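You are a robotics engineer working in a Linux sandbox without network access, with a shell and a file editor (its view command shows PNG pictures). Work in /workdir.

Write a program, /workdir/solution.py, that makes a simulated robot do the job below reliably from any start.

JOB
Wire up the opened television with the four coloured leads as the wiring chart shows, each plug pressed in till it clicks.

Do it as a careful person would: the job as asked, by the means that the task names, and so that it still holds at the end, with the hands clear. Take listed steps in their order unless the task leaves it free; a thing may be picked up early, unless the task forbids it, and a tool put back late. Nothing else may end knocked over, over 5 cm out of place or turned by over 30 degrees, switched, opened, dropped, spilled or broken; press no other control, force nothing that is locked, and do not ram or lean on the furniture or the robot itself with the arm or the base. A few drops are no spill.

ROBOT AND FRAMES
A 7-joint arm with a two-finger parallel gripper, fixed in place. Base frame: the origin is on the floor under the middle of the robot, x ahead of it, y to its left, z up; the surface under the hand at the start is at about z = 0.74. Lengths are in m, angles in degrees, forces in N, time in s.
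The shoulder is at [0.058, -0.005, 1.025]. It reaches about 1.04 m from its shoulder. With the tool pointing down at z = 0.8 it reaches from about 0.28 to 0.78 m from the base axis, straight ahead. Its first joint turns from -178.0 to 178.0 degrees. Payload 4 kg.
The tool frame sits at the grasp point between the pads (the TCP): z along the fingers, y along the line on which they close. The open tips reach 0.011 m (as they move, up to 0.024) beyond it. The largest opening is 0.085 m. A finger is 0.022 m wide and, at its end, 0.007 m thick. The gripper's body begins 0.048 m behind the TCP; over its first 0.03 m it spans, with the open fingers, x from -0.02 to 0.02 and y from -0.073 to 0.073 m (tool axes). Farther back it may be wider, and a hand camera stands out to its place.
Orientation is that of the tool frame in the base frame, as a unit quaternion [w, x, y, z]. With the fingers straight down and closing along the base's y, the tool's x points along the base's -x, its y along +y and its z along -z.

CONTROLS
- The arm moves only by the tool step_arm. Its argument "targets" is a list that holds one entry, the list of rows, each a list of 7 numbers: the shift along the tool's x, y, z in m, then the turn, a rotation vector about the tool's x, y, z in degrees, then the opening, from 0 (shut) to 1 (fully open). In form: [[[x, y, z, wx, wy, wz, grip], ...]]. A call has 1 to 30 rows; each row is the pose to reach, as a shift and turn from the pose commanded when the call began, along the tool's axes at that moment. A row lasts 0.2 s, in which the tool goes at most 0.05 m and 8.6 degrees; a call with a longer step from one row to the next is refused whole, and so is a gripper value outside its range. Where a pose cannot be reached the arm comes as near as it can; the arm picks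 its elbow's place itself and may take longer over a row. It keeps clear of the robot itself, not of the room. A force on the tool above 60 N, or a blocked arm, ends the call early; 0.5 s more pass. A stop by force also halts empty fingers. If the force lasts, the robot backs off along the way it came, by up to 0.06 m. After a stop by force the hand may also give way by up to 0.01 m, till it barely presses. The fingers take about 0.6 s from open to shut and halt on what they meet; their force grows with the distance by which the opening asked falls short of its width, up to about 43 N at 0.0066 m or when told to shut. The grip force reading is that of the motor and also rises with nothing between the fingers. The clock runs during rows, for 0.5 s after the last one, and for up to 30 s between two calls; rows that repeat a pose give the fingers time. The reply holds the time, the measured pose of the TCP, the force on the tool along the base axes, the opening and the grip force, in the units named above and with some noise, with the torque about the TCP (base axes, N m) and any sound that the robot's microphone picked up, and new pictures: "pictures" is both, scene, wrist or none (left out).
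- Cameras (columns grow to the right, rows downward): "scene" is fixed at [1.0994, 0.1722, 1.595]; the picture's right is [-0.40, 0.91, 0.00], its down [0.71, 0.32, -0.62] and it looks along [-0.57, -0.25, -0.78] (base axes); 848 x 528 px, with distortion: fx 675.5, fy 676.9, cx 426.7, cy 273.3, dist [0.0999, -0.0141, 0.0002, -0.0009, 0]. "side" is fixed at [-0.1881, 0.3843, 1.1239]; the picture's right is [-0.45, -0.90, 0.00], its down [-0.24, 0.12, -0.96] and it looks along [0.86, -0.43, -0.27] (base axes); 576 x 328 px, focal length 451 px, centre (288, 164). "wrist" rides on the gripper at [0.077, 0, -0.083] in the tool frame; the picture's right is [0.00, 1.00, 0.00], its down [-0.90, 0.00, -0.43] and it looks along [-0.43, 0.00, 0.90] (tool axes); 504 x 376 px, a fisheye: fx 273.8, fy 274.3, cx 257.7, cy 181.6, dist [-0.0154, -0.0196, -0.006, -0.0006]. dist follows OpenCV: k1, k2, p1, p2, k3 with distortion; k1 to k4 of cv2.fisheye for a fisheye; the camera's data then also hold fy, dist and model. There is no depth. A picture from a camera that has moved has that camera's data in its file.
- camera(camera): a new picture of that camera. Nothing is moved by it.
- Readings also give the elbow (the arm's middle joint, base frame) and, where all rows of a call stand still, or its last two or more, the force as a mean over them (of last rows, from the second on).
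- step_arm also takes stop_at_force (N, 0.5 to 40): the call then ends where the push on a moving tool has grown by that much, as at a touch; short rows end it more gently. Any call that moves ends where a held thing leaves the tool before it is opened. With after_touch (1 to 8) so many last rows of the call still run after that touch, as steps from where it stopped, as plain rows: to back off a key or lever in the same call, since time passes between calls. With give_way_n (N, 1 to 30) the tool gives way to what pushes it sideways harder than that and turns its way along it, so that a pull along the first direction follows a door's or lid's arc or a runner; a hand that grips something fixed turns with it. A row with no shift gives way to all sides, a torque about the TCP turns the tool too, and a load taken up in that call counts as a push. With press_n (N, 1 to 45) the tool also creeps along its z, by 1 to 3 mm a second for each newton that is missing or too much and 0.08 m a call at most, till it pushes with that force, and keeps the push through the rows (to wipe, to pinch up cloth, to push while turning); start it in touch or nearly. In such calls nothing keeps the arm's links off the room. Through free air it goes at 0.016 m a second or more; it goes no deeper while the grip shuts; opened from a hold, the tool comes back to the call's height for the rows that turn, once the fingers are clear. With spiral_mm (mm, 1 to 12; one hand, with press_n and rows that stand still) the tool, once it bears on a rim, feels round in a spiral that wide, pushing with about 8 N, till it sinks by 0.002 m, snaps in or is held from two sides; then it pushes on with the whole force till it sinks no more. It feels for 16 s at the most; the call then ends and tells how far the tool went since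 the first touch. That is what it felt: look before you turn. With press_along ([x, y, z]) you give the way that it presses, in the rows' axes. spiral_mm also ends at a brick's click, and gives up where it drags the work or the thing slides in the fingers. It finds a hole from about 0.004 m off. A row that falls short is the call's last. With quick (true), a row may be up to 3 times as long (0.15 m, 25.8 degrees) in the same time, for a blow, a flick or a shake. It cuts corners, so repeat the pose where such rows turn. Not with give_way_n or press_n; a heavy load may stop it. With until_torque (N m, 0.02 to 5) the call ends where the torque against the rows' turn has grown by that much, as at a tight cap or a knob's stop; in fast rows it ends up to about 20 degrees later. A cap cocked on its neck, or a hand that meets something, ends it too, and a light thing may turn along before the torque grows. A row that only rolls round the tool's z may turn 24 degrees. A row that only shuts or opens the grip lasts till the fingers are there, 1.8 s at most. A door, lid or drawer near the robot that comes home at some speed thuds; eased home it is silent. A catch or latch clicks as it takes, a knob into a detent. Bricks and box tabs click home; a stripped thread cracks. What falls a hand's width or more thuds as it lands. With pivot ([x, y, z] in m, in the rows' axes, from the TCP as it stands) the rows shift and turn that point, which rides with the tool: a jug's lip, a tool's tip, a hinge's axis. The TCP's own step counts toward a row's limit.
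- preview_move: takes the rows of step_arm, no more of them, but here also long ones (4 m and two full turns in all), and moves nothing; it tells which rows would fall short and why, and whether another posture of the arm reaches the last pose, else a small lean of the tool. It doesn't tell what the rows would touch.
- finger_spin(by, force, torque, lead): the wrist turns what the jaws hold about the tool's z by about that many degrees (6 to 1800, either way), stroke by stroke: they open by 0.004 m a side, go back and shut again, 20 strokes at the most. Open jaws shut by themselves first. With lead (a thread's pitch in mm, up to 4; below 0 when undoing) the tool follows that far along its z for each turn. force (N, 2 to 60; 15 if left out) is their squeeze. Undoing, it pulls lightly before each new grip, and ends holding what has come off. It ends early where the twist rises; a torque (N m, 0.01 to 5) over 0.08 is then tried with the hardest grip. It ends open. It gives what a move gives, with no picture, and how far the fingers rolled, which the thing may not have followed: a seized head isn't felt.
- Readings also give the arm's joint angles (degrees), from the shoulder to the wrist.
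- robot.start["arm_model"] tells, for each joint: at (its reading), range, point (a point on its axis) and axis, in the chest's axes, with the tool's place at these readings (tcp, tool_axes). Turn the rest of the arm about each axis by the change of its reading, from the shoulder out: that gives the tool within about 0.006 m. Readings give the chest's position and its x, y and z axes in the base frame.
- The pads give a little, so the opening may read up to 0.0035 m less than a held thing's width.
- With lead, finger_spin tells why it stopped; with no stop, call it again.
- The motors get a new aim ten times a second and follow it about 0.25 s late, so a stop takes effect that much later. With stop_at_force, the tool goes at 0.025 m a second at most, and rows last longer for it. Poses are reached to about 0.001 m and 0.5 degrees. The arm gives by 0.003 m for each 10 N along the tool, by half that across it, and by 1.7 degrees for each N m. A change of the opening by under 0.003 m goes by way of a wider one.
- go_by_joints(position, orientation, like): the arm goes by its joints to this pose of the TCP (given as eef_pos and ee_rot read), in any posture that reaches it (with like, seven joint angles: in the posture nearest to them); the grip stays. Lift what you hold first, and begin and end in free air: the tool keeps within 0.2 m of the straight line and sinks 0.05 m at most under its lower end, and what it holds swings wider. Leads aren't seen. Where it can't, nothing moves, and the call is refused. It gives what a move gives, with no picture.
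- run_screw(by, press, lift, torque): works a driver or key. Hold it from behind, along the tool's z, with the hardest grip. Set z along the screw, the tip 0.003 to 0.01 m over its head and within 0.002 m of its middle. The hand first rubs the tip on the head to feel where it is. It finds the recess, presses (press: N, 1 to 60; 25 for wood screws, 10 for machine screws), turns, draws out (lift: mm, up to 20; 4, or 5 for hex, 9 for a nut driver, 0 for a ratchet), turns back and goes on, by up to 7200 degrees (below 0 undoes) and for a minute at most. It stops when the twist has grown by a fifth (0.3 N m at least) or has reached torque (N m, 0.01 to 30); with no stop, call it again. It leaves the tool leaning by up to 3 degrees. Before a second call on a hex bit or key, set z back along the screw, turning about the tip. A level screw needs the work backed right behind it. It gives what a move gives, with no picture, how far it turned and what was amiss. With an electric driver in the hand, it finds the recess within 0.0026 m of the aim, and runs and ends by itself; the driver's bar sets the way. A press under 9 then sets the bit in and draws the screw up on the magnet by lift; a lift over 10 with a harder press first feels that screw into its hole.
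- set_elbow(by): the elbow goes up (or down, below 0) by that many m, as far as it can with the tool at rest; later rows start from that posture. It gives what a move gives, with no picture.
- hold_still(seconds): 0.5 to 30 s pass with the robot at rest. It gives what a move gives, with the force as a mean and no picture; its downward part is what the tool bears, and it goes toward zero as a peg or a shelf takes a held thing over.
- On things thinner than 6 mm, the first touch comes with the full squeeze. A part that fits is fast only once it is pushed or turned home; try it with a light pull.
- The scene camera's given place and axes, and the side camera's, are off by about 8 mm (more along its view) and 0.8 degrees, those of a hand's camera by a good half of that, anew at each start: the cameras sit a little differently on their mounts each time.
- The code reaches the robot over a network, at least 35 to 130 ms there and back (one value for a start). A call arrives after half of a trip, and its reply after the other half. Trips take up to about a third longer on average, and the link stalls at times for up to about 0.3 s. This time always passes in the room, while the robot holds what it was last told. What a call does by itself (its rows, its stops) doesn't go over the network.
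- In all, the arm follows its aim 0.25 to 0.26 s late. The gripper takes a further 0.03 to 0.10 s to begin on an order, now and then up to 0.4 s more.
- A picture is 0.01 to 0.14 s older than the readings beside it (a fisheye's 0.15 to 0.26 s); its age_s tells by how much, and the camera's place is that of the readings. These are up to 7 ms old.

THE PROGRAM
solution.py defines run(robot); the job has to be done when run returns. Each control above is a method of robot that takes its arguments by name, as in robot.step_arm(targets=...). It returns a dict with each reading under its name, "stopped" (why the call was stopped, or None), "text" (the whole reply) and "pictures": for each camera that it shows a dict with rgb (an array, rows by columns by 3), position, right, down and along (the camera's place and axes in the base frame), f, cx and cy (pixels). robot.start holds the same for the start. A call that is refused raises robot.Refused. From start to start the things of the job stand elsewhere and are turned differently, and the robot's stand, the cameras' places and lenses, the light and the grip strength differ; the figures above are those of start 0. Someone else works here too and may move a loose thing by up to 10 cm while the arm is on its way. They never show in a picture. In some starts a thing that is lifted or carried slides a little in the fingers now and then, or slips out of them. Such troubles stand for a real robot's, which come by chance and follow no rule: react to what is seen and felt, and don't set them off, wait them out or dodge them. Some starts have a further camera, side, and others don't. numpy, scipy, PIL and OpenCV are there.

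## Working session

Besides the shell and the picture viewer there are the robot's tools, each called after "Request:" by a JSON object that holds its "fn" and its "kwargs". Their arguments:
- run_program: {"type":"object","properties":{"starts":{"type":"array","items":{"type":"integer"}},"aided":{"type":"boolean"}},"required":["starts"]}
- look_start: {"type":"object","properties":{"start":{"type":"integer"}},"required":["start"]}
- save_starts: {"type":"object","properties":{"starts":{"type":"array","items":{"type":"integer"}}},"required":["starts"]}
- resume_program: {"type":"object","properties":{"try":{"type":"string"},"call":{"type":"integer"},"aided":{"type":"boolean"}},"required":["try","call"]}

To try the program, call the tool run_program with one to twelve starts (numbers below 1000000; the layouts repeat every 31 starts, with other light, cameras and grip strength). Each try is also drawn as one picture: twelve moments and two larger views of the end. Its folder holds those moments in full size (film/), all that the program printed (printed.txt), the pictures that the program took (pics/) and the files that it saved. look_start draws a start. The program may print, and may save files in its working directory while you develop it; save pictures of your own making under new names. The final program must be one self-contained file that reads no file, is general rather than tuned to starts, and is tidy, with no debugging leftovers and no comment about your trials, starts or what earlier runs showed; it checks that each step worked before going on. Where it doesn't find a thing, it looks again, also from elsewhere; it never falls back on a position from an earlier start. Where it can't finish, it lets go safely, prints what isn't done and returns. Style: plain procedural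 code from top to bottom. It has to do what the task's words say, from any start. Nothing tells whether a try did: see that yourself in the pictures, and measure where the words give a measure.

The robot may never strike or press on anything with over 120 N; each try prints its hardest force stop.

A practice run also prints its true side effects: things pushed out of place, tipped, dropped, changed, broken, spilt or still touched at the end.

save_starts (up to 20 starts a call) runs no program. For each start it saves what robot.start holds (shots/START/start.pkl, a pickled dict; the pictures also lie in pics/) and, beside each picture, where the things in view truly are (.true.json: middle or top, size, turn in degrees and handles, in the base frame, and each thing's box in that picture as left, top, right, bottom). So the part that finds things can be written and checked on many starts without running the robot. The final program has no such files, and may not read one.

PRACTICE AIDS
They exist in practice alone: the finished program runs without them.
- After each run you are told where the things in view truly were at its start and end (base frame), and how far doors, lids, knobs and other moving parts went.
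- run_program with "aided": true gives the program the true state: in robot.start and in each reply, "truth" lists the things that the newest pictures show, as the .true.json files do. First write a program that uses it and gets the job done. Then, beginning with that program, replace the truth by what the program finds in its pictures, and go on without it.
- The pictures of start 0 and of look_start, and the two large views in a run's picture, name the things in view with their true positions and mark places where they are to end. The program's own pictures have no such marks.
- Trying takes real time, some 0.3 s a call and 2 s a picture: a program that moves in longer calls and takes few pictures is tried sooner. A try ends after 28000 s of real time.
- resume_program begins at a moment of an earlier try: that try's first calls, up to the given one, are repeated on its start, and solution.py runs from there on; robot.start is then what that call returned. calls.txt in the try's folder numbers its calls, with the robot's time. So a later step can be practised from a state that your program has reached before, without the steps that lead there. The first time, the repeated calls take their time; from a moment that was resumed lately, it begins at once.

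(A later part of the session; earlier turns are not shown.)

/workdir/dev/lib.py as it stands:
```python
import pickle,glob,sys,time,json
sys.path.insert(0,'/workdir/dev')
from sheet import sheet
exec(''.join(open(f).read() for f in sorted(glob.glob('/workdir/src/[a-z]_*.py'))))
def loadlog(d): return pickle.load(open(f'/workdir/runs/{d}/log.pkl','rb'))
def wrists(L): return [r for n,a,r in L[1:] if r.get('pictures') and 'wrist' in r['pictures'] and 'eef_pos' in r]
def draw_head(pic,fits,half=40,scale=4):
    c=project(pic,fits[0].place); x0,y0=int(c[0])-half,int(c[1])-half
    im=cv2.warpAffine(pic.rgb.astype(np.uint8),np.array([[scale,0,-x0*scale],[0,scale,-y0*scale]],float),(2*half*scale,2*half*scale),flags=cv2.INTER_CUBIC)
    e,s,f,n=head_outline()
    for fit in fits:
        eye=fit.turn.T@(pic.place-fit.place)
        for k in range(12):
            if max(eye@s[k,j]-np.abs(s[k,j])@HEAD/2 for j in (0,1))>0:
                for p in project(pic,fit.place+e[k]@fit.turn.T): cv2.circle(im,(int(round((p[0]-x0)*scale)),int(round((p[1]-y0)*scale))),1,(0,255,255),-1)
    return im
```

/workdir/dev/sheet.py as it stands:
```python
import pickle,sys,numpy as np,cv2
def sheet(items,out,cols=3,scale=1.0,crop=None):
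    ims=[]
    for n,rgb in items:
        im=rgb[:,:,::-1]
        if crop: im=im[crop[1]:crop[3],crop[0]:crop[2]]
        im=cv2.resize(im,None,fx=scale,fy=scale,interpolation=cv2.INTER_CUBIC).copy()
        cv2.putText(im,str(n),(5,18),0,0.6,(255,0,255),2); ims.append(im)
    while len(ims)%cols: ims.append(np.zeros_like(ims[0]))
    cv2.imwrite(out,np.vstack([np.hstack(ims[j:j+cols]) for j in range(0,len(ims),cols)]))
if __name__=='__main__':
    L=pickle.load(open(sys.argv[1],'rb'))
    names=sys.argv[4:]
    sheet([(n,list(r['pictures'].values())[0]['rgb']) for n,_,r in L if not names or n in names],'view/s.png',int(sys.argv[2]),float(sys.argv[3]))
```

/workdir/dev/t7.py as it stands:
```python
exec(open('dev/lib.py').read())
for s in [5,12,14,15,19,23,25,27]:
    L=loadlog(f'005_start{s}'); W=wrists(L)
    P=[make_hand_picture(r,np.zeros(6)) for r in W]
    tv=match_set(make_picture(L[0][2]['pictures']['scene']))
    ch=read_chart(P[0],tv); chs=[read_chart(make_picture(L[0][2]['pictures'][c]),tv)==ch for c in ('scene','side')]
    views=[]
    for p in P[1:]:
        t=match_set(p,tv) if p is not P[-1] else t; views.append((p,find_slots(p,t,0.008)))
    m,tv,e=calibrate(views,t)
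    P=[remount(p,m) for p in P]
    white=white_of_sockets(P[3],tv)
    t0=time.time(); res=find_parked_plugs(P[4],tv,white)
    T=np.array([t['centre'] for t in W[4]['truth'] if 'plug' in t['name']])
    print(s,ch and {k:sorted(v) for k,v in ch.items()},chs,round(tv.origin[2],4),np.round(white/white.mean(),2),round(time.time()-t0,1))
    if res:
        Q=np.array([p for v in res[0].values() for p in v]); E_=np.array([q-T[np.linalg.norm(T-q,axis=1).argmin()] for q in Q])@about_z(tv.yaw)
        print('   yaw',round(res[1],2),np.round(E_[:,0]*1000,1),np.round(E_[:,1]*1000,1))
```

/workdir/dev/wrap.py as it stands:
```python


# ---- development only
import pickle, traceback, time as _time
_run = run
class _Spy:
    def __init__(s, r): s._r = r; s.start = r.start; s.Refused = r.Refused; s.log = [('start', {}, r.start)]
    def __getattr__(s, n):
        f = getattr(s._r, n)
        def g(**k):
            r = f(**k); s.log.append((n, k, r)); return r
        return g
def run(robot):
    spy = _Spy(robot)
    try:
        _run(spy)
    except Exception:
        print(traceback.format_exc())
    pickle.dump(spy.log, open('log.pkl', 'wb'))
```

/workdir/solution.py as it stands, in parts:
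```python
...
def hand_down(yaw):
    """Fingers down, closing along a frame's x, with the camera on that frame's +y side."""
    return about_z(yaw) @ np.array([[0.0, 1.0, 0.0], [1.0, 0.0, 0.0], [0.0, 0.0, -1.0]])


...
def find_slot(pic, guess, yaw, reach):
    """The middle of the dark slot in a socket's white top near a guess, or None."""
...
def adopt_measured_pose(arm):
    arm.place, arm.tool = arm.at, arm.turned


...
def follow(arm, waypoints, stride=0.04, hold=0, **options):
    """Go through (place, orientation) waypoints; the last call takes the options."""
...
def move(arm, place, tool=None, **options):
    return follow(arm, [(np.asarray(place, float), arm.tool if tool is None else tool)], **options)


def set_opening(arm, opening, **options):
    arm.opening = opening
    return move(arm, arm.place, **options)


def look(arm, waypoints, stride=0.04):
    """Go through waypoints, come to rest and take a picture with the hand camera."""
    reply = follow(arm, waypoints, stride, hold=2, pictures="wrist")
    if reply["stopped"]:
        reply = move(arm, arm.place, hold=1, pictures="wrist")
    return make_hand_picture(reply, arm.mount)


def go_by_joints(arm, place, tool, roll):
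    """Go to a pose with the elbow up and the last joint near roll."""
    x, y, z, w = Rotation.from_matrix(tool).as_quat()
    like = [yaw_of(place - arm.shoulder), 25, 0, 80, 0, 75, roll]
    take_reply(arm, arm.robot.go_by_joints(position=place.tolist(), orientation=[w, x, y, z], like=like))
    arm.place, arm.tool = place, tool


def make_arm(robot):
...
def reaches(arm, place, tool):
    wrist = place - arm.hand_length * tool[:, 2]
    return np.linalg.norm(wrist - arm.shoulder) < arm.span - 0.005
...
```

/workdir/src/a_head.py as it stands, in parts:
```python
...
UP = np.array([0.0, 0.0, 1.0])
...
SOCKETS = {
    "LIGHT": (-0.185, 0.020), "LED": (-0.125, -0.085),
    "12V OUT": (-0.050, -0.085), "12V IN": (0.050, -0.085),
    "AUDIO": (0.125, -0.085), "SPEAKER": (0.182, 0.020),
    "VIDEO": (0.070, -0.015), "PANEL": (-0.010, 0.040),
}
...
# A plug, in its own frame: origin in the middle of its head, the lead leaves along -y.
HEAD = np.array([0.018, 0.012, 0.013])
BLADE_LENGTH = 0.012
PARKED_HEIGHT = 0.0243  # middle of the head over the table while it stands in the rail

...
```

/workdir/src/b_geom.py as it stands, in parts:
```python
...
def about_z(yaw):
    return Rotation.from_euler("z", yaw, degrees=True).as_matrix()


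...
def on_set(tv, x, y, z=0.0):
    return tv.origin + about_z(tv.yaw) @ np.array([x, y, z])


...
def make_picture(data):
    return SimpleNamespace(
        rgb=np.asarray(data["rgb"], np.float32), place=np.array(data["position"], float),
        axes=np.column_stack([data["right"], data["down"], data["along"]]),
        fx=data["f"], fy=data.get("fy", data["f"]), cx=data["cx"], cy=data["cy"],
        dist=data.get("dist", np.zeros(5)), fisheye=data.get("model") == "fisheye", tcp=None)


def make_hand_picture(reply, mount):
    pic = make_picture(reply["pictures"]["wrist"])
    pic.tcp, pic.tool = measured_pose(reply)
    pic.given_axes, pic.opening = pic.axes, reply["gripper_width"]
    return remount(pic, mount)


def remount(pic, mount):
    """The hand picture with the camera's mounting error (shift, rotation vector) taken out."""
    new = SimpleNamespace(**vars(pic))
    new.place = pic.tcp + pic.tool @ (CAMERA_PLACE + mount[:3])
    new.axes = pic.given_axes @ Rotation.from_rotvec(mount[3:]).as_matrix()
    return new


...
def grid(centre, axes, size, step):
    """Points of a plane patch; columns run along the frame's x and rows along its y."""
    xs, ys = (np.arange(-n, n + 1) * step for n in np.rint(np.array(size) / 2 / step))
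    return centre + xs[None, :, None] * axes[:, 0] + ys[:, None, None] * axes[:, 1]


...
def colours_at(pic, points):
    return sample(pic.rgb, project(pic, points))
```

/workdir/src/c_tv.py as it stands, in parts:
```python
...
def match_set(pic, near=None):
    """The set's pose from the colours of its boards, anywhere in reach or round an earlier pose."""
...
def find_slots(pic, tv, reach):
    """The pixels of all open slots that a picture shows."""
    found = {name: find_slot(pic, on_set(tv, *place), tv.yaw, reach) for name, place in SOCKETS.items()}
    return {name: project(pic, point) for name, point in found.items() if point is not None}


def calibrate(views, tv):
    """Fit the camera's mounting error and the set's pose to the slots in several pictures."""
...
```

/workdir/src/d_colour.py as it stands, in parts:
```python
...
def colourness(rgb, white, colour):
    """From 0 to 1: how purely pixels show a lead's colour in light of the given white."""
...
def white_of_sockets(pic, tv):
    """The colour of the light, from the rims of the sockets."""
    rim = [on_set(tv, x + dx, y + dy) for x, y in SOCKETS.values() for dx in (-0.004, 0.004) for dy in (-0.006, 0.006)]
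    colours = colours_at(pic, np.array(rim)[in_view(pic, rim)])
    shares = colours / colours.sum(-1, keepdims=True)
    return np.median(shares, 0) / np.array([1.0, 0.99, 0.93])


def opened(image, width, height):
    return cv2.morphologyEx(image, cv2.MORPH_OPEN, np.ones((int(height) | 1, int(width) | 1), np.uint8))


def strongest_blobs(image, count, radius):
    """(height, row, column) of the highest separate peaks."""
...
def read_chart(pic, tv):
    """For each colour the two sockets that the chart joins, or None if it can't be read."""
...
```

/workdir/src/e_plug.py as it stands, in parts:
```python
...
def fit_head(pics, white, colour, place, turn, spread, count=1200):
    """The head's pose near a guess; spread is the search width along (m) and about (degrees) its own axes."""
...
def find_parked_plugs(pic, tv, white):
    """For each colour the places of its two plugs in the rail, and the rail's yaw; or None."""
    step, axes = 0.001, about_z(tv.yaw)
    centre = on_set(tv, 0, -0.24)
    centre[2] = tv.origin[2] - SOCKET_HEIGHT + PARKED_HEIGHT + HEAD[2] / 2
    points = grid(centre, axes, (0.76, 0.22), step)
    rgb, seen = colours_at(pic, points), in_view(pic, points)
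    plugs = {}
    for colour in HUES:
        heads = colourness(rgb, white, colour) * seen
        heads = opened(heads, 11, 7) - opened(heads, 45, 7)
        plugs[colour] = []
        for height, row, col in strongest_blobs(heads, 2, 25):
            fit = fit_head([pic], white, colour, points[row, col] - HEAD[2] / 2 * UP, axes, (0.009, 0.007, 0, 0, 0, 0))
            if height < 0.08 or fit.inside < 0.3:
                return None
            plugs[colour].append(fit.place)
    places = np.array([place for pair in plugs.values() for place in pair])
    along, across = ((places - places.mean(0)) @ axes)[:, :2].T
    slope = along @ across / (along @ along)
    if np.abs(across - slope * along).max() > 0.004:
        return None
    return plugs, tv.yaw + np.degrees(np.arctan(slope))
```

```bash
cd /workdir && cat > dev/t8.py <<'E'
exec(open('dev/lib.py').read())
L3=pickle.load(open('runs/003_start0/log.pkl','rb')); L4=pickle.load(open('runs/004_start0/log.pkl','rb'))
mk=lambda a,r,m: make_hand_picture(dict(a,pictures=r['pictures']),m)
tv=SimpleNamespace(origin=np.array([0.526,-0.202,0.781]),yaw=178.4)
views=[]
for n,a,r in L3:
    if n in('B_over','C_over','A_over','A_s1','A_s2','B_o2'):
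        p=mk(a,r,np.zeros(6)); views.append((p,find_slots(p,tv,0.012)))
m,tv,e=calibrate(views,tv); print(m,tv,e)
white=white_of_sockets(remount(views[0][0],m),tv)
D={n:mk(a,r,m) for n,a,r in L4 if 'wrist' in r['pictures']}
D.update({n:mk(a,r,m) for n,a,r in L3})
it=[]
for h in (0.012,0.013,0.014,0.015,0.016):
  for d in (0.012,):
    HEAD=np.array([0.018,d,h]); out=[]
    for names,col,x in [(['IN around','IN above','B_pl2'],'red',0.5962),(['LED above'],'orange',0.7212),(['AUDIO above'],'yellow',0.3987)]:
        f=fit_head([D[n] for n in names],white,col,np.array([x,-0.015,0.771-h/2]),about_z(180),(0.003,0.003,0.003 if len(names)>1 else 0,0,0,0))
        out.append((round(f.score,3),np.round((f.place-[x,-0.015,0.771-h/2])*1000,1)))
        if h==0.015: it+= [(n,draw_head(D[n],[f])) for n in names]
    print(h,d,out)
HEAD=np.array([0.018,0.012,0.015]); PARKED_HEIGHT=0.0235
for s in [14,15,19,23,27]:
    L=loadlog(f'005_start{s}'); W=wrists(L)
    P=[make_hand_picture(r,np.zeros(6)) for r in W]
    tv=match_set(make_picture(L[0][2]['pictures']['scene']))
    views=[]
    for p in P[1:]:
        t=match_set(p,tv) if p is not P[-1] else t; views.append((p,find_slots(p,t,0.008)))
    m,tv,e=calibrate(views,t); P=[remount(p,m) for p in P]; white=white_of_sockets(P[3],tv)
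    axes=about_z(tv.yaw); centre=on_set(tv,0,-0.21); centre[2]=0.771
    rgb=colours_at(P[4],grid(centre,axes,(0.64,0.062),0.001))
    im=np.vstack([rgb]+[np.dstack([colourness(rgb,white,c)*255]*3) for c in ('orange','yellow','red')]).astype(np.uint8)
    it.append((s,cv2.resize(im,(640,320))))
top=np.hstack([i[:,:,::-1] for n,i in it[:5]]+[np.zeros((320,320,3),np.uint8)]); b=[i[:,:,::-1] for n,i in it[5:]]; b.append(b[0]*0)
cv2.imwrite('view/s.png',np.vstack([top,np.hstack(b[:3]),np.hstack(b[3:])]))
E
python3 dev/t8.py
```

```text
[ 0.00727977 -0.00323755 -0.0006633  -0.00578821 -0.00438055  0.00645198] namespace(origin=array([ 0.52551625, -0.20197191,  0.78095362]), yaw=178.43335131100986) 0.1392536272086261
0.012 0.012 [(np.float64(0.822), array([ 0.2, -0.4, -2.1])), (np.float64(0.712), array([ 0.4, -1.4,  0. ])), (np.float64(0.776), array([-0.3, -1.6,  0. ]))]
0.013 0.012 [(np.float64(0.876), array([ 0.2, -0.4, -1.3])), (np.float64(0.763), array([ 0.4, -0.9,  0. ])), (np.float64(0.823), array([-0.2, -1. ,  0. ]))]
0.014 0.012 [(np.float64(0.916), array([ 0.1, -0.1, -0.8])), (np.float64(0.802), array([ 0.4, -0.4,  0. ])), (np.float64(0.867), array([-0.2, -0.4,  0. ]))]
0.015 0.012 [(np.float64(0.936), array([ 0.1, -0. , -0.1])), (np.float64(0.826), array([0.4, 0.1, 0. ])), (np.float64(0.901), array([-0.2, -0. ,  0. ]))]
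0.016 0.012 [(np.float64(0.928), array([0.1, 0. , 0.6])), (np.float64(0.835), array([0.4, 0.4, 0. ])), (np.float64(0.915), array([-0.2,  0.2,  0. ]))]
```

View /workdir/view/s.png

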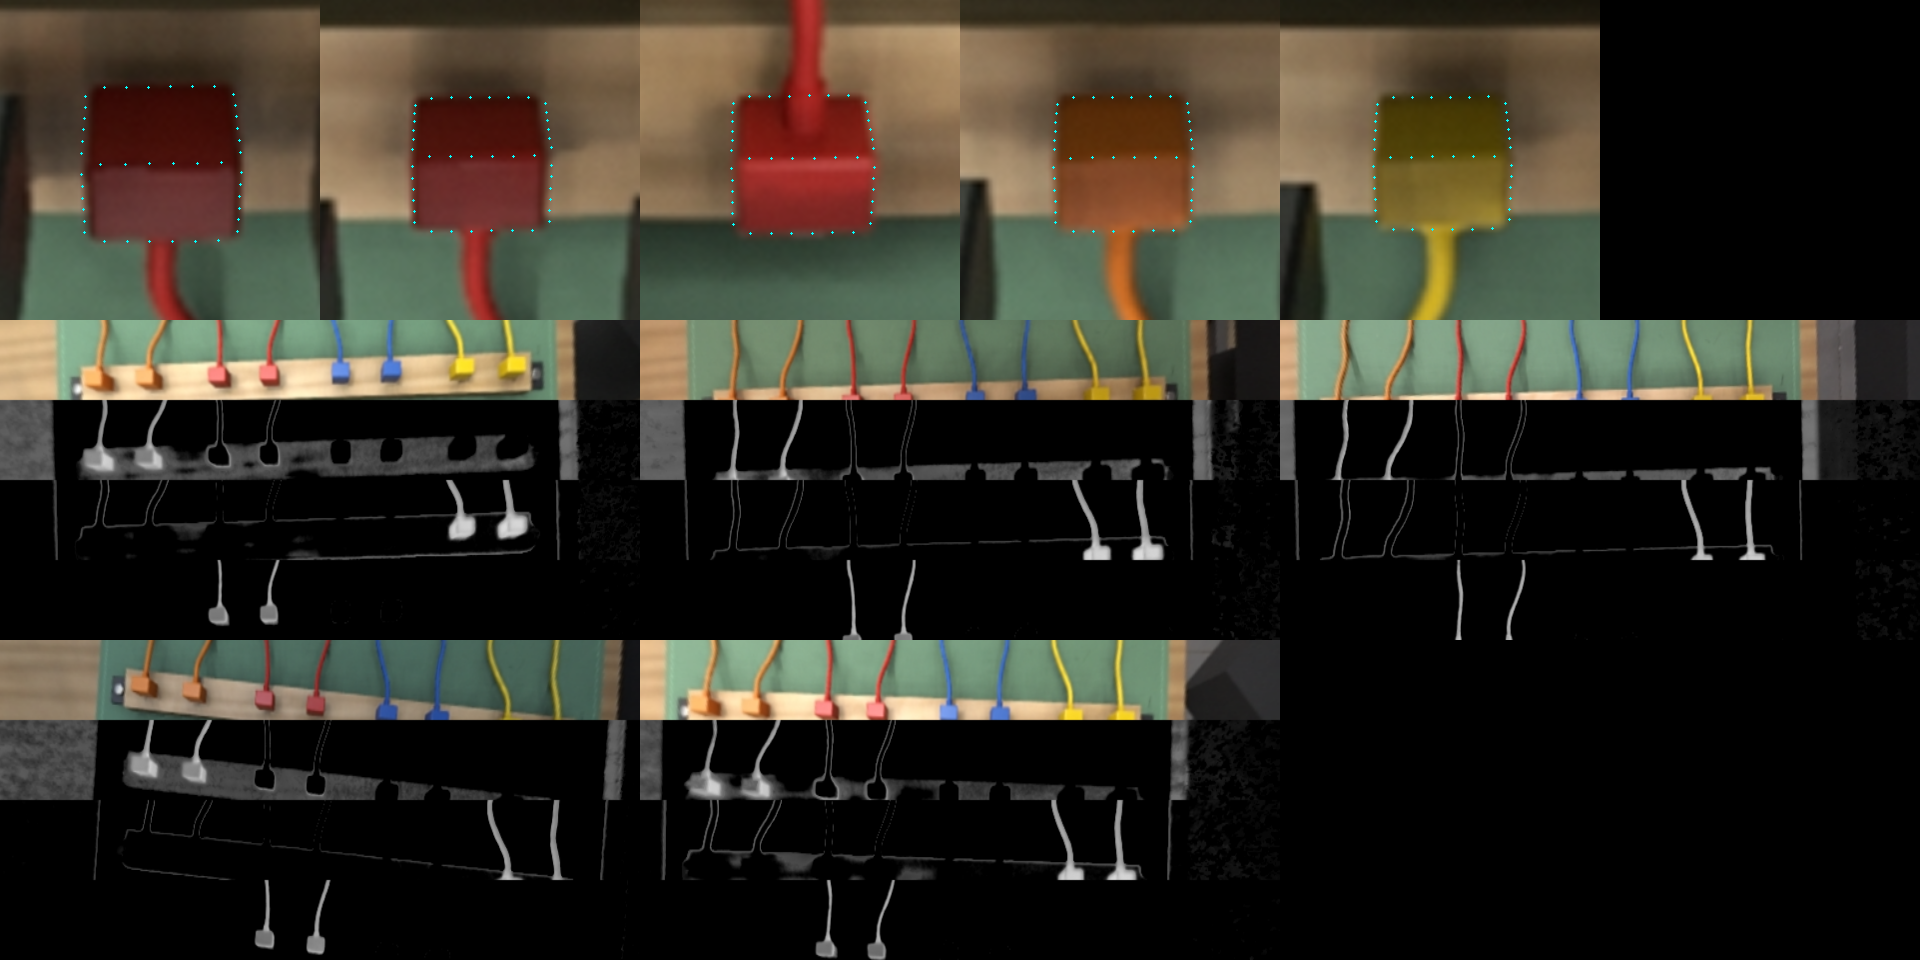

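```bash
cd /workdir && python3 - <<'E'
import re
s=open('src/a_head.py').read()
s=s.replace("HEAD = np.array([0.018, 0.012, 0.013])\nBLADE_LENGTH = 0.012\nPARKED_HEIGHT = 0.0243","HEAD = np.array([0.018, 0.012, 0.015])\nBLADE_LENGTH = 0.010\nPARKED_HEIGHT = 0.0235")
s+="TIP_REACH = 0.0235  # of the nearly shut fingers beyond the TCP\n"
open('src/a_head.py','w').write(s)
s=open('src/e_plug.py').read()
old=s[s.index("        heads = opened(heads, 11, 7) - opened"):s.index("    places = np.array([place for pair")]
new='''        heads = opened(heads, 11, 7) - np.maximum(opened(heads, 45, 7), opened(heads, 7, 45))
        fits = [fit_head([pic], white, colour, points[row, col] - HEAD[2] / 2 * UP, axes, (0.009, 0.007, 0, 0, 0, 0))
                for height, row, col in strongest_blobs(heads, 3, 25) if height > 0.06]
        fits = sorted((fit for fit in fits if fit.inside > 0.3), key=lambda fit: -fit.score)[:2]
        if len(fits) < 2:
            return None
        plugs[colour] = [fit.place for fit in fits]
'''
s=s.replace(old,new).replace("        plugs[colour] = []\n","")
open('src/e_plug.py','w').write(s)
E
python3 dev/t7.py | grep -v red
cat > dev/ex4.py <<'E'
def leaned(tool, angle):
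    return tool @ Rotation.from_euler("y", angle, degrees=True).as_matrix()

def dbg(arm, name):
    r = arm.reply
    extra = [l[:70] for l in r['text'].split('\n') if not l.startswith(('clock', 'eef_pos', 'ee_rot', 'wrist_force', 'moment', 'gripper_w', 'grip_force', 'joint', 'elbow', 'chest'))]
    print('  ', name, 't', r['clock'], r['eef_pos'], 'err', np.round((arm.at - arm.place) * 1000, 1), 'F', r['wrist_force'], 'w', r['gripper_width'], extra)

def truth(arm, colour, place):
    T = [t for t in arm.reply.get('truth', []) if t['name'] == colour + ' plug']
    if not T: return None
    t = min(T, key=lambda t: np.linalg.norm(np.array(t['centre']) - place))
    return np.round((place - 0.005 * UP - t['centre']) * 1000, 1), t['yaw'], t['tilt']

def upright_grip():
    return SimpleNamespace(tool=hand_down(0), tcp=np.array([0, 0, HEAD[2] / 2 - 0.012 + TIP_REACH]), width=HEAD[0], free=np.array([0.2, 1, 1, 1, 0, 0]))

def leaning_grip(side, lean):
    tool = leaned(hand_down(-90 * side), lean)
    return SimpleNamespace(tool=tool, tcp=-0.0015 * UP + tool @ [0.0015, 0, -0.0045 - TIP_REACH], width=HEAD[1], free=np.array([1, 0.2, 1, 0, 1, 0]))

def hand_for(grip, place, turn):
    return place + turn @ grip.tcp, turn @ grip.tool

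def held_pose(arm, grip):
    turn = arm.turned @ grip.tool.T
    return arm.at - turn @ grip.tcp, turn

def settle(arm, place, tool):
    for _ in range(2):
        if np.linalg.norm(arm.at - place) < 0.0008: break
        adopt_measured_pose(arm)
        move(arm, place, tool, hold=1)

def run(robot):
    arm = make_arm(robot)
    tv = match_set(make_picture(robot.start['pictures']['scene']))
    move(arm, [*arm.place[:2], max(arm.place[2], 1.05)])
    B = hand_down(tv.yaw + 180)
    go_by_joints(arm, on_set(tv, 0, -0.04, 0.25), B, 90)
    wiring = read_chart(look(arm, [(on_set(tv, 0, 0.04, 0.21), leaned(B, -45))]), tv)
    pics = [look(arm, [(on_set(tv, 0, -0.02, 0.17), B)]),
            look(arm, [(on_set(tv, 0.03, -0.04, 0.17), leaned(hand_down(tv.yaw + 90), 25))]),
            look(arm, [(on_set(tv, 0, -0.02, 0.15), hand_down(tv.yaw))])]
    views = []
    for p in pics:
        t = match_set(p, tv); views.append((p, find_slots(p, t, 0.008)))
    arm.mount, tv, e = calibrate(views, t)
    white = white_of_sockets(remount(pics[-1], arm.mount), tv)
    plugs, rail_yaw = find_parked_plugs(look(arm, [(on_set(tv, 0, -0.19, 0.17), hand_down(tv.yaw))]), tv, white)
    print(tv, e, rail_yaw)
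    carry = tv.origin[2] + 0.045
    todo = []
    for colour in ('blue', 'red', 'yellow', 'orange'):
        names = sorted(wiring[colour], key=lambda n: SOCKETS[n][0])
        ps = sorted(plugs[colour], key=lambda p: p @ about_z(tv.yaw)[:, 0])
        todo += sorted([(colour, n, p) for n, p in zip(names, ps)], key=lambda j: (SOCKETS[j[1]][1], -SOCKETS[j[1]][0]))
    for colour, name, place in todo:
        turn = about_z(rail_yaw); seat_turn = about_z(tv.yaw)
        slot = on_set(tv, *SOCKETS[name])
        grip = upright_grip()
        if not all(reaches(arm, *hand_for(grip, np.r_[p[:2], carry], turn)) for p in (place, slot)):
            grip = leaning_grip(np.sign((place - arm.shoulder) @ turn[:, 0]), 25)
        print(colour, name, 'width', grip.width)
        arm.opening = grip.width + 0.014
        tcp, tool = hand_for(grip, place, turn)
        pic = look(arm, [(np.r_[tcp[:2], carry + 0.02], tool), (tcp + 0.025 * UP, tool)])
        fit = fit_head([pic], white, colour, place, turn, (0.004, 0.004, 0, 0, 0, 0))
        print('   hover', round(fit.score, 2), round(fit.inside, 2), truth(arm, colour, fit.place))
        tcp, tool = hand_for(grip, fit.place, turn)
        move(arm, tcp, tool, stride=0.006, stop_at_force=6); dbg(arm, 'down')
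        set_opening(arm, 0.0, hold=1); dbg(arm, 'shut')
        off = turn.T @ (arm.at - fit.place) - grip.tcp
        grip.tcp = grip.tcp + off * (grip.free[:3] == 1)
        up = hand_for(grip, np.r_[place[:2], carry], turn)
        front = hand_for(grip, np.r_[(slot - 0.02 * seat_turn[:, 1])[:2], carry], seat_turn)
        if grip.width < 0.015: front = hand_for(grip, np.r_[(slot - 0.03 * seat_turn @ (grip.tool[:, 0] * [1, 1, 0]))[:2], carry], seat_turn)
        pic = look(arm, [up, front], stride=0.025); dbg(arm, 'front')
        if arm.reply['gripper_width'] < 0.008:
            print('LOST'); robot.camera(camera='scene'); look(arm, [(arm.place + 0.03 * UP, arm.tool)]); return
        hp, ht = held_pose(arm, grip)
        fit = fit_head([pic], white, colour, hp, ht, grip.free * (0.005, 0.005, 0.005, 15, 15, 15))
        print('   held', round(fit.score, 2), round(fit.inside, 2), np.round(ht.T @ (fit.place - hp) * 1000, 1), np.round(Rotation.from_matrix(ht.T @ fit.turn).as_rotvec(degrees=True), 1), 'truth-fit', truth(arm, colour, fit.place), 'truth-exp', truth(arm, colour, hp))
        seen = find_slot(pic, slot, tv.yaw, 0.005)
        print('   slot', None if seen is None else np.round((seen - slot) * 1000, 1), list(find_slots(pic, tv, 0.004)))
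        if seen is not None: slot = seen
        over = hand_for(grip, slot + (HEAD[2] / 2 + BLADE_LENGTH + 0.004) * UP, seat_turn)
        follow(arm, [(over[0] + 0.012 * UP, over[1]), over], stride=0.015, hold=1); dbg(arm, 'over')
        settle(arm, *over); dbg(arm, 'settled')
        move(arm, arm.place - 0.021 * UP, stride=0.002, stop_at_force=20); dbg(arm, 'pressed')
        print('   gap', np.round((held_pose(arm, grip)[0] - slot - HEAD[2] / 2 * UP) * 1000, 1))
        if 'snap' not in arm.reply['text']:
            move(arm, arm.place, hold=3, press_n=25, spiral_mm=3, press_along=list(arm.tool.T @ -UP)); dbg(arm, 'spiral')
            print('   gap', np.round((held_pose(arm, grip)[0] - slot - HEAD[2] / 2 * UP) * 1000, 1))
        adopt_measured_pose(arm)
        move(arm, arm.place + 0.004 * UP, stride=0.001, stop_at_force=3); dbg(arm, 'pull')
        set_opening(arm, grip.width + 0.014)
        pic = look(arm, [(np.r_[arm.place[:2], carry + 0.025], arm.tool)])
        fit = fit_head([pic], white, colour, slot + 0.009 * UP, seat_turn, (0.002, 0, 0.006, 0, 0, 0))
        print('   seated', round(fit.score, 2), round(fit.inside, 2), np.round((fit.place - slot - HEAD[2] / 2 * UP) * 1000, 1), truth(arm, colour, fit.place))
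    look(arm, [(on_set(tv, 0, -0.04, 0.18), hand_down(tv.yaw))])
_r4 = run
def run(robot):
    _r4(robot); print('\n' * 3000)
E
cat src/[a-f]_*.py dev/ex4.py dev/wrap.py > solution.py
```

```text
   yaw 180.04 [ 0.2 -0.1  1.2 -0.5  0.3  0.8 -0.4  0.5] [-0.2 -0.7  0.2 -0.1 -0.   0.3  0.6 -0. ]
   yaw 179.95 [ 0.1 -0.8  0.9 -0.7 -0.1  0.8 -0.3  0.8] [-0.2 -0.2  0.  -0.2 -0.4 -0.3 -0.2 -0.6]
   yaw -134.99 [-0.1 -0.2  0.2  3.5  0.5  0.4  0.6  0.5] [ 0.2  0.2 -0.6  0.  -0.1  0.4  0.6 -0.2]
   yaw -89.99 [-0.6 -1.2 -1.2 -0.9  0.  -0.6 -0.6 -0.6] [-0.5 -0.7 -0.3  0.2 -0.3 -0.   0.1  0.1]
   yaw -134.98 [-0.5 -0.7  0.6 -0.2 -0.7 -0.2  0.2 -0.2] [ 0.9 -0.6  0.8  0.8  0.6  0.5  0.6  1.1]
   yaw -135.12 [-1.2 -0.1  4.2  2.9 -0.   0.3 -0.5 -0.1] [ 0.  -0.3  2.1  0.3  0.2  0.2  0.3 -0.1]
```

Request:
{"fn": "run_program", "kwargs": {"starts": [14,19], "aided": true}}

```text
start 14: the program ran to its end; ended at 244 s after 90 calls; force stops 0; side effects: none; picture: runs/006_start14/film.png
truly, at the start (base frame, m): orange lead middle [0.594, 0.534, 0.747]; orange plug middle [0.664, 0.501, 0.758], turned -135.0 degrees; orange plug middle [0.627, 0.464, 0.758], turned -135.0 degrees; red lead middle [0.506, 0.446, 0.747]; red plug middle [0.575, 0.413, 0.758], turned -135.0 degrees; red plug middle [0.538, 0.376, 0.758], turned -135.0 degrees; blue lead middle [0.417, 0.357, 0.747]; blue plug middle [0.487, 0.324, 0.758], turned -135.0 degrees; blue plug middle [0.45, 0.288, 0.758], turned -135.0 degrees; yellow lead middle [0.329, 0.268, 0.747]; yellow plug middle [0.398, 0.236, 0.758], turned -135.0 degrees; yellow plug middle [0.362, 0.199, 0.758], turned -135.0 degrees; opened television middle [0.648, 0.2, 0.762], turned -134.0 degrees
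truly, at the end (base frame, m): orange lead middle [0.703, 0.392, 0.771]; orange plug middle [0.791, 0.321, 0.786], turned -134.0 degrees; orange plug middle [0.673, 0.349, 0.785], turned -133.0 degrees; red lead middle [0.533, 0.303, 0.768]; red plug middle [0.622, 0.295, 0.785], turned -133.0 degrees; red plug middle [0.553, 0.222, 0.784], turned -134.0 degrees; blue lead middle [0.591, 0.221, 0.775]; blue plug middle [0.685, 0.179, 0.787], turned -135.0 degrees; blue plug middle [0.59, 0.16, 0.785], turned -134.0 degrees; yellow lead middle [0.461, 0.137, 0.771]; yellow plug middle [0.501, 0.168, 0.785], turned -133.0 degrees; yellow plug middle [0.538, 0.054, 0.787], turned -135.0 degrees; opened television middle [0.649, 0.2, 0.762], turned -134.0 degrees; wiring chart middle [0.874, 0.042, 0.873], turned -130.0 degrees

start 19: the program ran to its end; ended at 155 s after 56 calls; force stops 0; side effects: none; picture: runs/006_start19/film.png
truly, at the start (base frame, m): orange lead middle [0.747, 0.157, 0.747]; orange plug middle [0.774, 0.085, 0.758], turned 180.0 degrees; orange plug middle [0.721, 0.085, 0.758], turned -180.0 degrees; red lead middle [0.623, 0.157, 0.747]; red plug middle [0.649, 0.085, 0.758], turned 180.0 degrees; red plug middle [0.596, 0.085, 0.758], turned -180.0 degrees; blue lead middle [0.498, 0.157, 0.747]; blue plug middle [0.524, 0.085, 0.758], turned 180.0 degrees; blue plug middle [0.471, 0.085, 0.758], turned -180.0 degrees; yellow lead middle [0.372, 0.157, 0.747]; yellow plug middle [0.399, 0.085, 0.758], turned 180.0 degrees; yellow plug middle [0.346, 0.085, 0.758], turned -180.0 degrees; opened television middle [0.506, -0.089, 0.762], turned -179.0 degrees; wiring chart middle [0.522, -0.421, 0.873],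 turned 178.0 degrees
truly, at the end (base frame, m): orange lead middle [0.747, 0.157, 0.747]; orange plug middle [0.774, 0.085, 0.758], turned 180.0 degrees; orange plug middle [0.721, 0.085, 0.758], turned -180.0 degrees; red lead middle [0.499, 0.066, 0.766]; red plug middle [0.554, -0.002, 0.786], turned -179.0 degrees; red plug middle [0.454, -0.005, 0.785], turned -179.0 degrees; blue lead middle [0.481, -0.033, 0.775]; blue plug middle [0.517, -0.129, 0.788], turned -179.0 degrees; blue plug middle [0.436, -0.075, 0.784], turned -179.0 degrees; yellow lead middle [0.383, 0.161, 0.748]; yellow plug middle [0.434, 0.095, 0.767], turned -165.0 degrees; yellow plug middle [0.347, 0.085, 0.758], turned 177.0 degrees; opened television middle [0.506, -0.089, 0.762], turned -179.0 degrees
```

```bash
cd /workdir && ls && ls src dev runs && wc -l src/* dev/* && cat src/a_head.py src/b_geom.py
```

```text
dev
pics
runs
shots
solution.py
src
start0
view
dev:
base.py
cal0.pkl
cam.py
ex1.py
ex2.py
ex3.py
ex4.py
lib.py
mont.py
mont2.py
sheet.py
t1.py
t2.py
t3.py
t4.py
t5.py
t6.py
t7.py
t8.py
wrap.py

runs:
003_start0
004_start0
005_start12
005_start14
005_start15
005_start19
005_start23
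005_start25
005_start27
005_start5
006_start14
006_start19

src:
a_head.py
b_geom.py
c_tv.py
d_colour.py
e_plug.py
f_move.py
   45 src/a_head.py
  105 src/b_geom.py
  109 src/c_tv.py
   69 src/d_colour.py
   94 src/e_plug.py
   86 src/f_move.py
   54 dev/base.py
    3 dev/cal0.pkl
   41 dev/cam.py
   38 dev/ex1.py
   34 dev/ex2.py
   20 dev/ex3.py
  104 dev/ex4.py
   16 dev/lib.py
   17 dev/mont.py
   12 dev/mont2.py
   14 dev/sheet.py
   11 dev/t1.py
   47 dev/t2.py
   25 dev/t3.py
   10 dev/t4.py
    8 dev/t5.py
    9 dev/t6.py
   18 dev/t7.py
   36 dev/t8.py
   19 dev/wrap.py
 1044 total
"""Wire up the opened television as its chart shows.

The program finds the set, calibrates the hand camera on the sockets, reads the
chart, and then takes the plugs one by one from their rail and presses them home.
"""
from types import SimpleNamespace

import cv2
import numpy as np
from scipy.optimize import least_squares, linear_sum_assignment
from scipy.spatial.transform import Rotation

TABLE_Z = 0.74
UP = np.array([0.0, 0.0, 1.0])

# The set, in its own frame: x along it, y to its back, z from the sockets' tops.
SOCKET_HEIGHT = 0.041
SOCKETS = {
    "LIGHT": (-0.185, 0.020), "LED": (-0.125, -0.085),
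    "12V OUT": (-0.050, -0.085), "12V IN": (0.050, -0.085),
    "AUDIO": (0.125, -0.085), "SPEAKER": (0.182, 0.020),
    "VIDEO": (0.070, -0.015), "PANEL": (-0.010, 0.040),
}
SLOT = (0.0135, 0.0062)
BOARD_LEVEL = -0.012
SET_LOOK = [  # left, right, front, back, colour
    (-0.205, 0.205, -0.120, 0.120, (135, 137, 142)),
    (-0.150, -0.022, -0.110, 0.009, (175, 140, 75)),
    (0.024, 0.152, -0.110, 0.009, (40, 100, 55)),
    (-0.059, 0.041, 0.017, 0.082, (40, 65, 120)),
    (-0.043, -0.020, 0.082, 0.115, (190, 115, 45)),
    (0.005, 0.028, 0.082, 0.115, (190, 115, 45)),
    (0.107, 0.195, 0.052, 0.088, (40, 40, 40)),
    (0.108, 0.134, -0.030, -0.009, (30, 30, 30)),
] + [(x - 0.011, x + 0.011, y - 0.009, y + 0.009, (170, 168, 158)) for x, y in SOCKETS.values()]

# A plug, in its own frame: origin in the middle of its head, the lead leaves along -y.
HEAD = np.array([0.018, 0.012, 0.015])
BLADE_LENGTH = 0.010
PARKED_HEIGHT = 0.0235  # middle of the head over the table while it stands in the rail

# The hand.
CAMERA_PLACE = np.array([0.077, 0.0, -0.083])
FULL_OPENING = 0.085
TIP_REACH = 0.0235  # of the nearly shut fingers beyond the TCP


# ---------------------------------------------------------------- geometry

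def about_z(yaw):
    return Rotation.from_euler("z", yaw, degrees=True).as_matrix()


def yaw_of(vector):
    return float(np.degrees(np.arctan2(vector[1], vector[0])))


def wrap(angle):
    return (angle + 180.0) % 360.0 - 180.0


def hand_down(yaw):
    """Fingers down, closing along a frame's x, with the camera on that frame's +y side."""
    return about_z(yaw) @ np.array([[0.0, 1.0, 0.0], [1.0, 0.0, 0.0], [0.0, 0.0, -1.0]])


def on_set(tv, x, y, z=0.0):
    return tv.origin + about_z(tv.yaw) @ np.array([x, y, z])


def project(pic, points):
    """Pixels of points in the base frame."""
    x, y, z = np.moveaxis((np.asarray(points) - pic.place) @ pic.axes, -1, 0)
    d = pic.dist
    if pic.fisheye:
        r = np.hypot(x, y) + 1e-12
        t = np.minimum(np.arctan2(r, z), 1.35)
        t2 = t * t
        k = t * (1 + t2 * (d[0] + t2 * (d[1] + t2 * (d[2] + t2 * d[3])))) / r
        u, v = x * k, y * k
    else:
        z = np.maximum(z, 1e-3)
        u, v = np.clip(x / z, -1.2, 1.2), np.clip(y / z, -1.2, 1.2)
        r2 = u * u + v * v
        k = 1 + r2 * (d[0] + r2 * (d[1] + r2 * d[4]))
        u, v = (u * k + 2 * d[2] * u * v + d[3] * (r2 + 2 * u * u),
                v * k + 2 * d[3] * u * v + d[2] * (r2 + 2 * v * v))
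    return np.stack([pic.fx * u + pic.cx, pic.fy * v + pic.cy], -1)


def make_picture(data):
    return SimpleNamespace(
        rgb=np.asarray(data["rgb"], np.float32), place=np.array(data["position"], float),
        axes=np.column_stack([data["right"], data["down"], data["along"]]),
        fx=data["f"], fy=data.get("fy", data["f"]), cx=data["cx"], cy=data["cy"],
        dist=data.get("dist", np.zeros(5)), fisheye=data.get("model") == "fisheye", tcp=None)


def make_hand_picture(reply, mount):
    pic = make_picture(reply["pictures"]["wrist"])
    pic.tcp, pic.tool = measured_pose(reply)
    pic.given_axes, pic.opening = pic.axes, reply["gripper_width"]
    return remount(pic, mount)


def remount(pic, mount):
    """The hand picture with the camera's mounting error (shift, rotation vector) taken out."""
    new = SimpleNamespace(**vars(pic))
    new.place = pic.tcp + pic.tool @ (CAMERA_PLACE + mount[:3])
    new.axes = pic.given_axes @ Rotation.from_rotvec(mount[3:]).as_matrix()
    return new


def measured_pose(reply):
    w, x, y, z = reply["ee_rot"]
    return np.array(reply["eef_pos"], float), Rotation.from_quat([x, y, z, w]).as_matrix()


def in_view(pic, points):
    """Which points the picture shows: inside its frame and not behind the fingers."""
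    u, v = np.moveaxis(project(pic, points), -1, 0)
    rows, cols = pic.rgb.shape[:2]
    seen = (u > 1) & (u < cols - 2) & (v > 1) & (v < rows - 2)
    if pic.fisheye:
        seen &= np.hypot(u - pic.cx, v - pic.cy) < 0.97 * pic.fx
    if pic.tcp is not None:
        eye = (pic.place - pic.tcp) @ pic.tool
        ray = (np.asarray(points) - pic.place) @ pic.tool
        reach = (0.013 - eye[0]) / np.minimum(ray[..., 0], -1e-6)
        side, depth = np.abs(eye[1] + reach * ray[..., 1]), eye[2] + reach * ray[..., 2]
        tips = 0.027 - 0.012 * (pic.opening / FULL_OPENING) ** 2
        outer = pic.opening / 2 + 0.016 + np.maximum(tips - depth, 0)
        seen &= ~((reach < 1) & (depth < tips) & (side < outer))
    return seen


def grid(centre, axes, size, step):
    """Points of a plane patch; columns run along the frame's x and rows along its y."""
    xs, ys = (np.arange(-n, n + 1) * step for n in np.rint(np.array(size) / 2 / step))
    return centre + xs[None, :, None] * axes[:, 0] + ys[:, None, None] * axes[:, 1]


def sample(image, pixels):
    flat = pixels.reshape(-1, pixels.shape[-2], 2).astype(np.float32)
    values = cv2.remap(image, flat[..., 0], flat[..., 1], cv2.INTER_LINEAR, borderMode=cv2.BORDER_REPLICATE)
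    return values.reshape(pixels.shape[:-1] + image.shape[2:])


def colours_at(pic, points):
    return sample(pic.rgb, project(pic, points))
```

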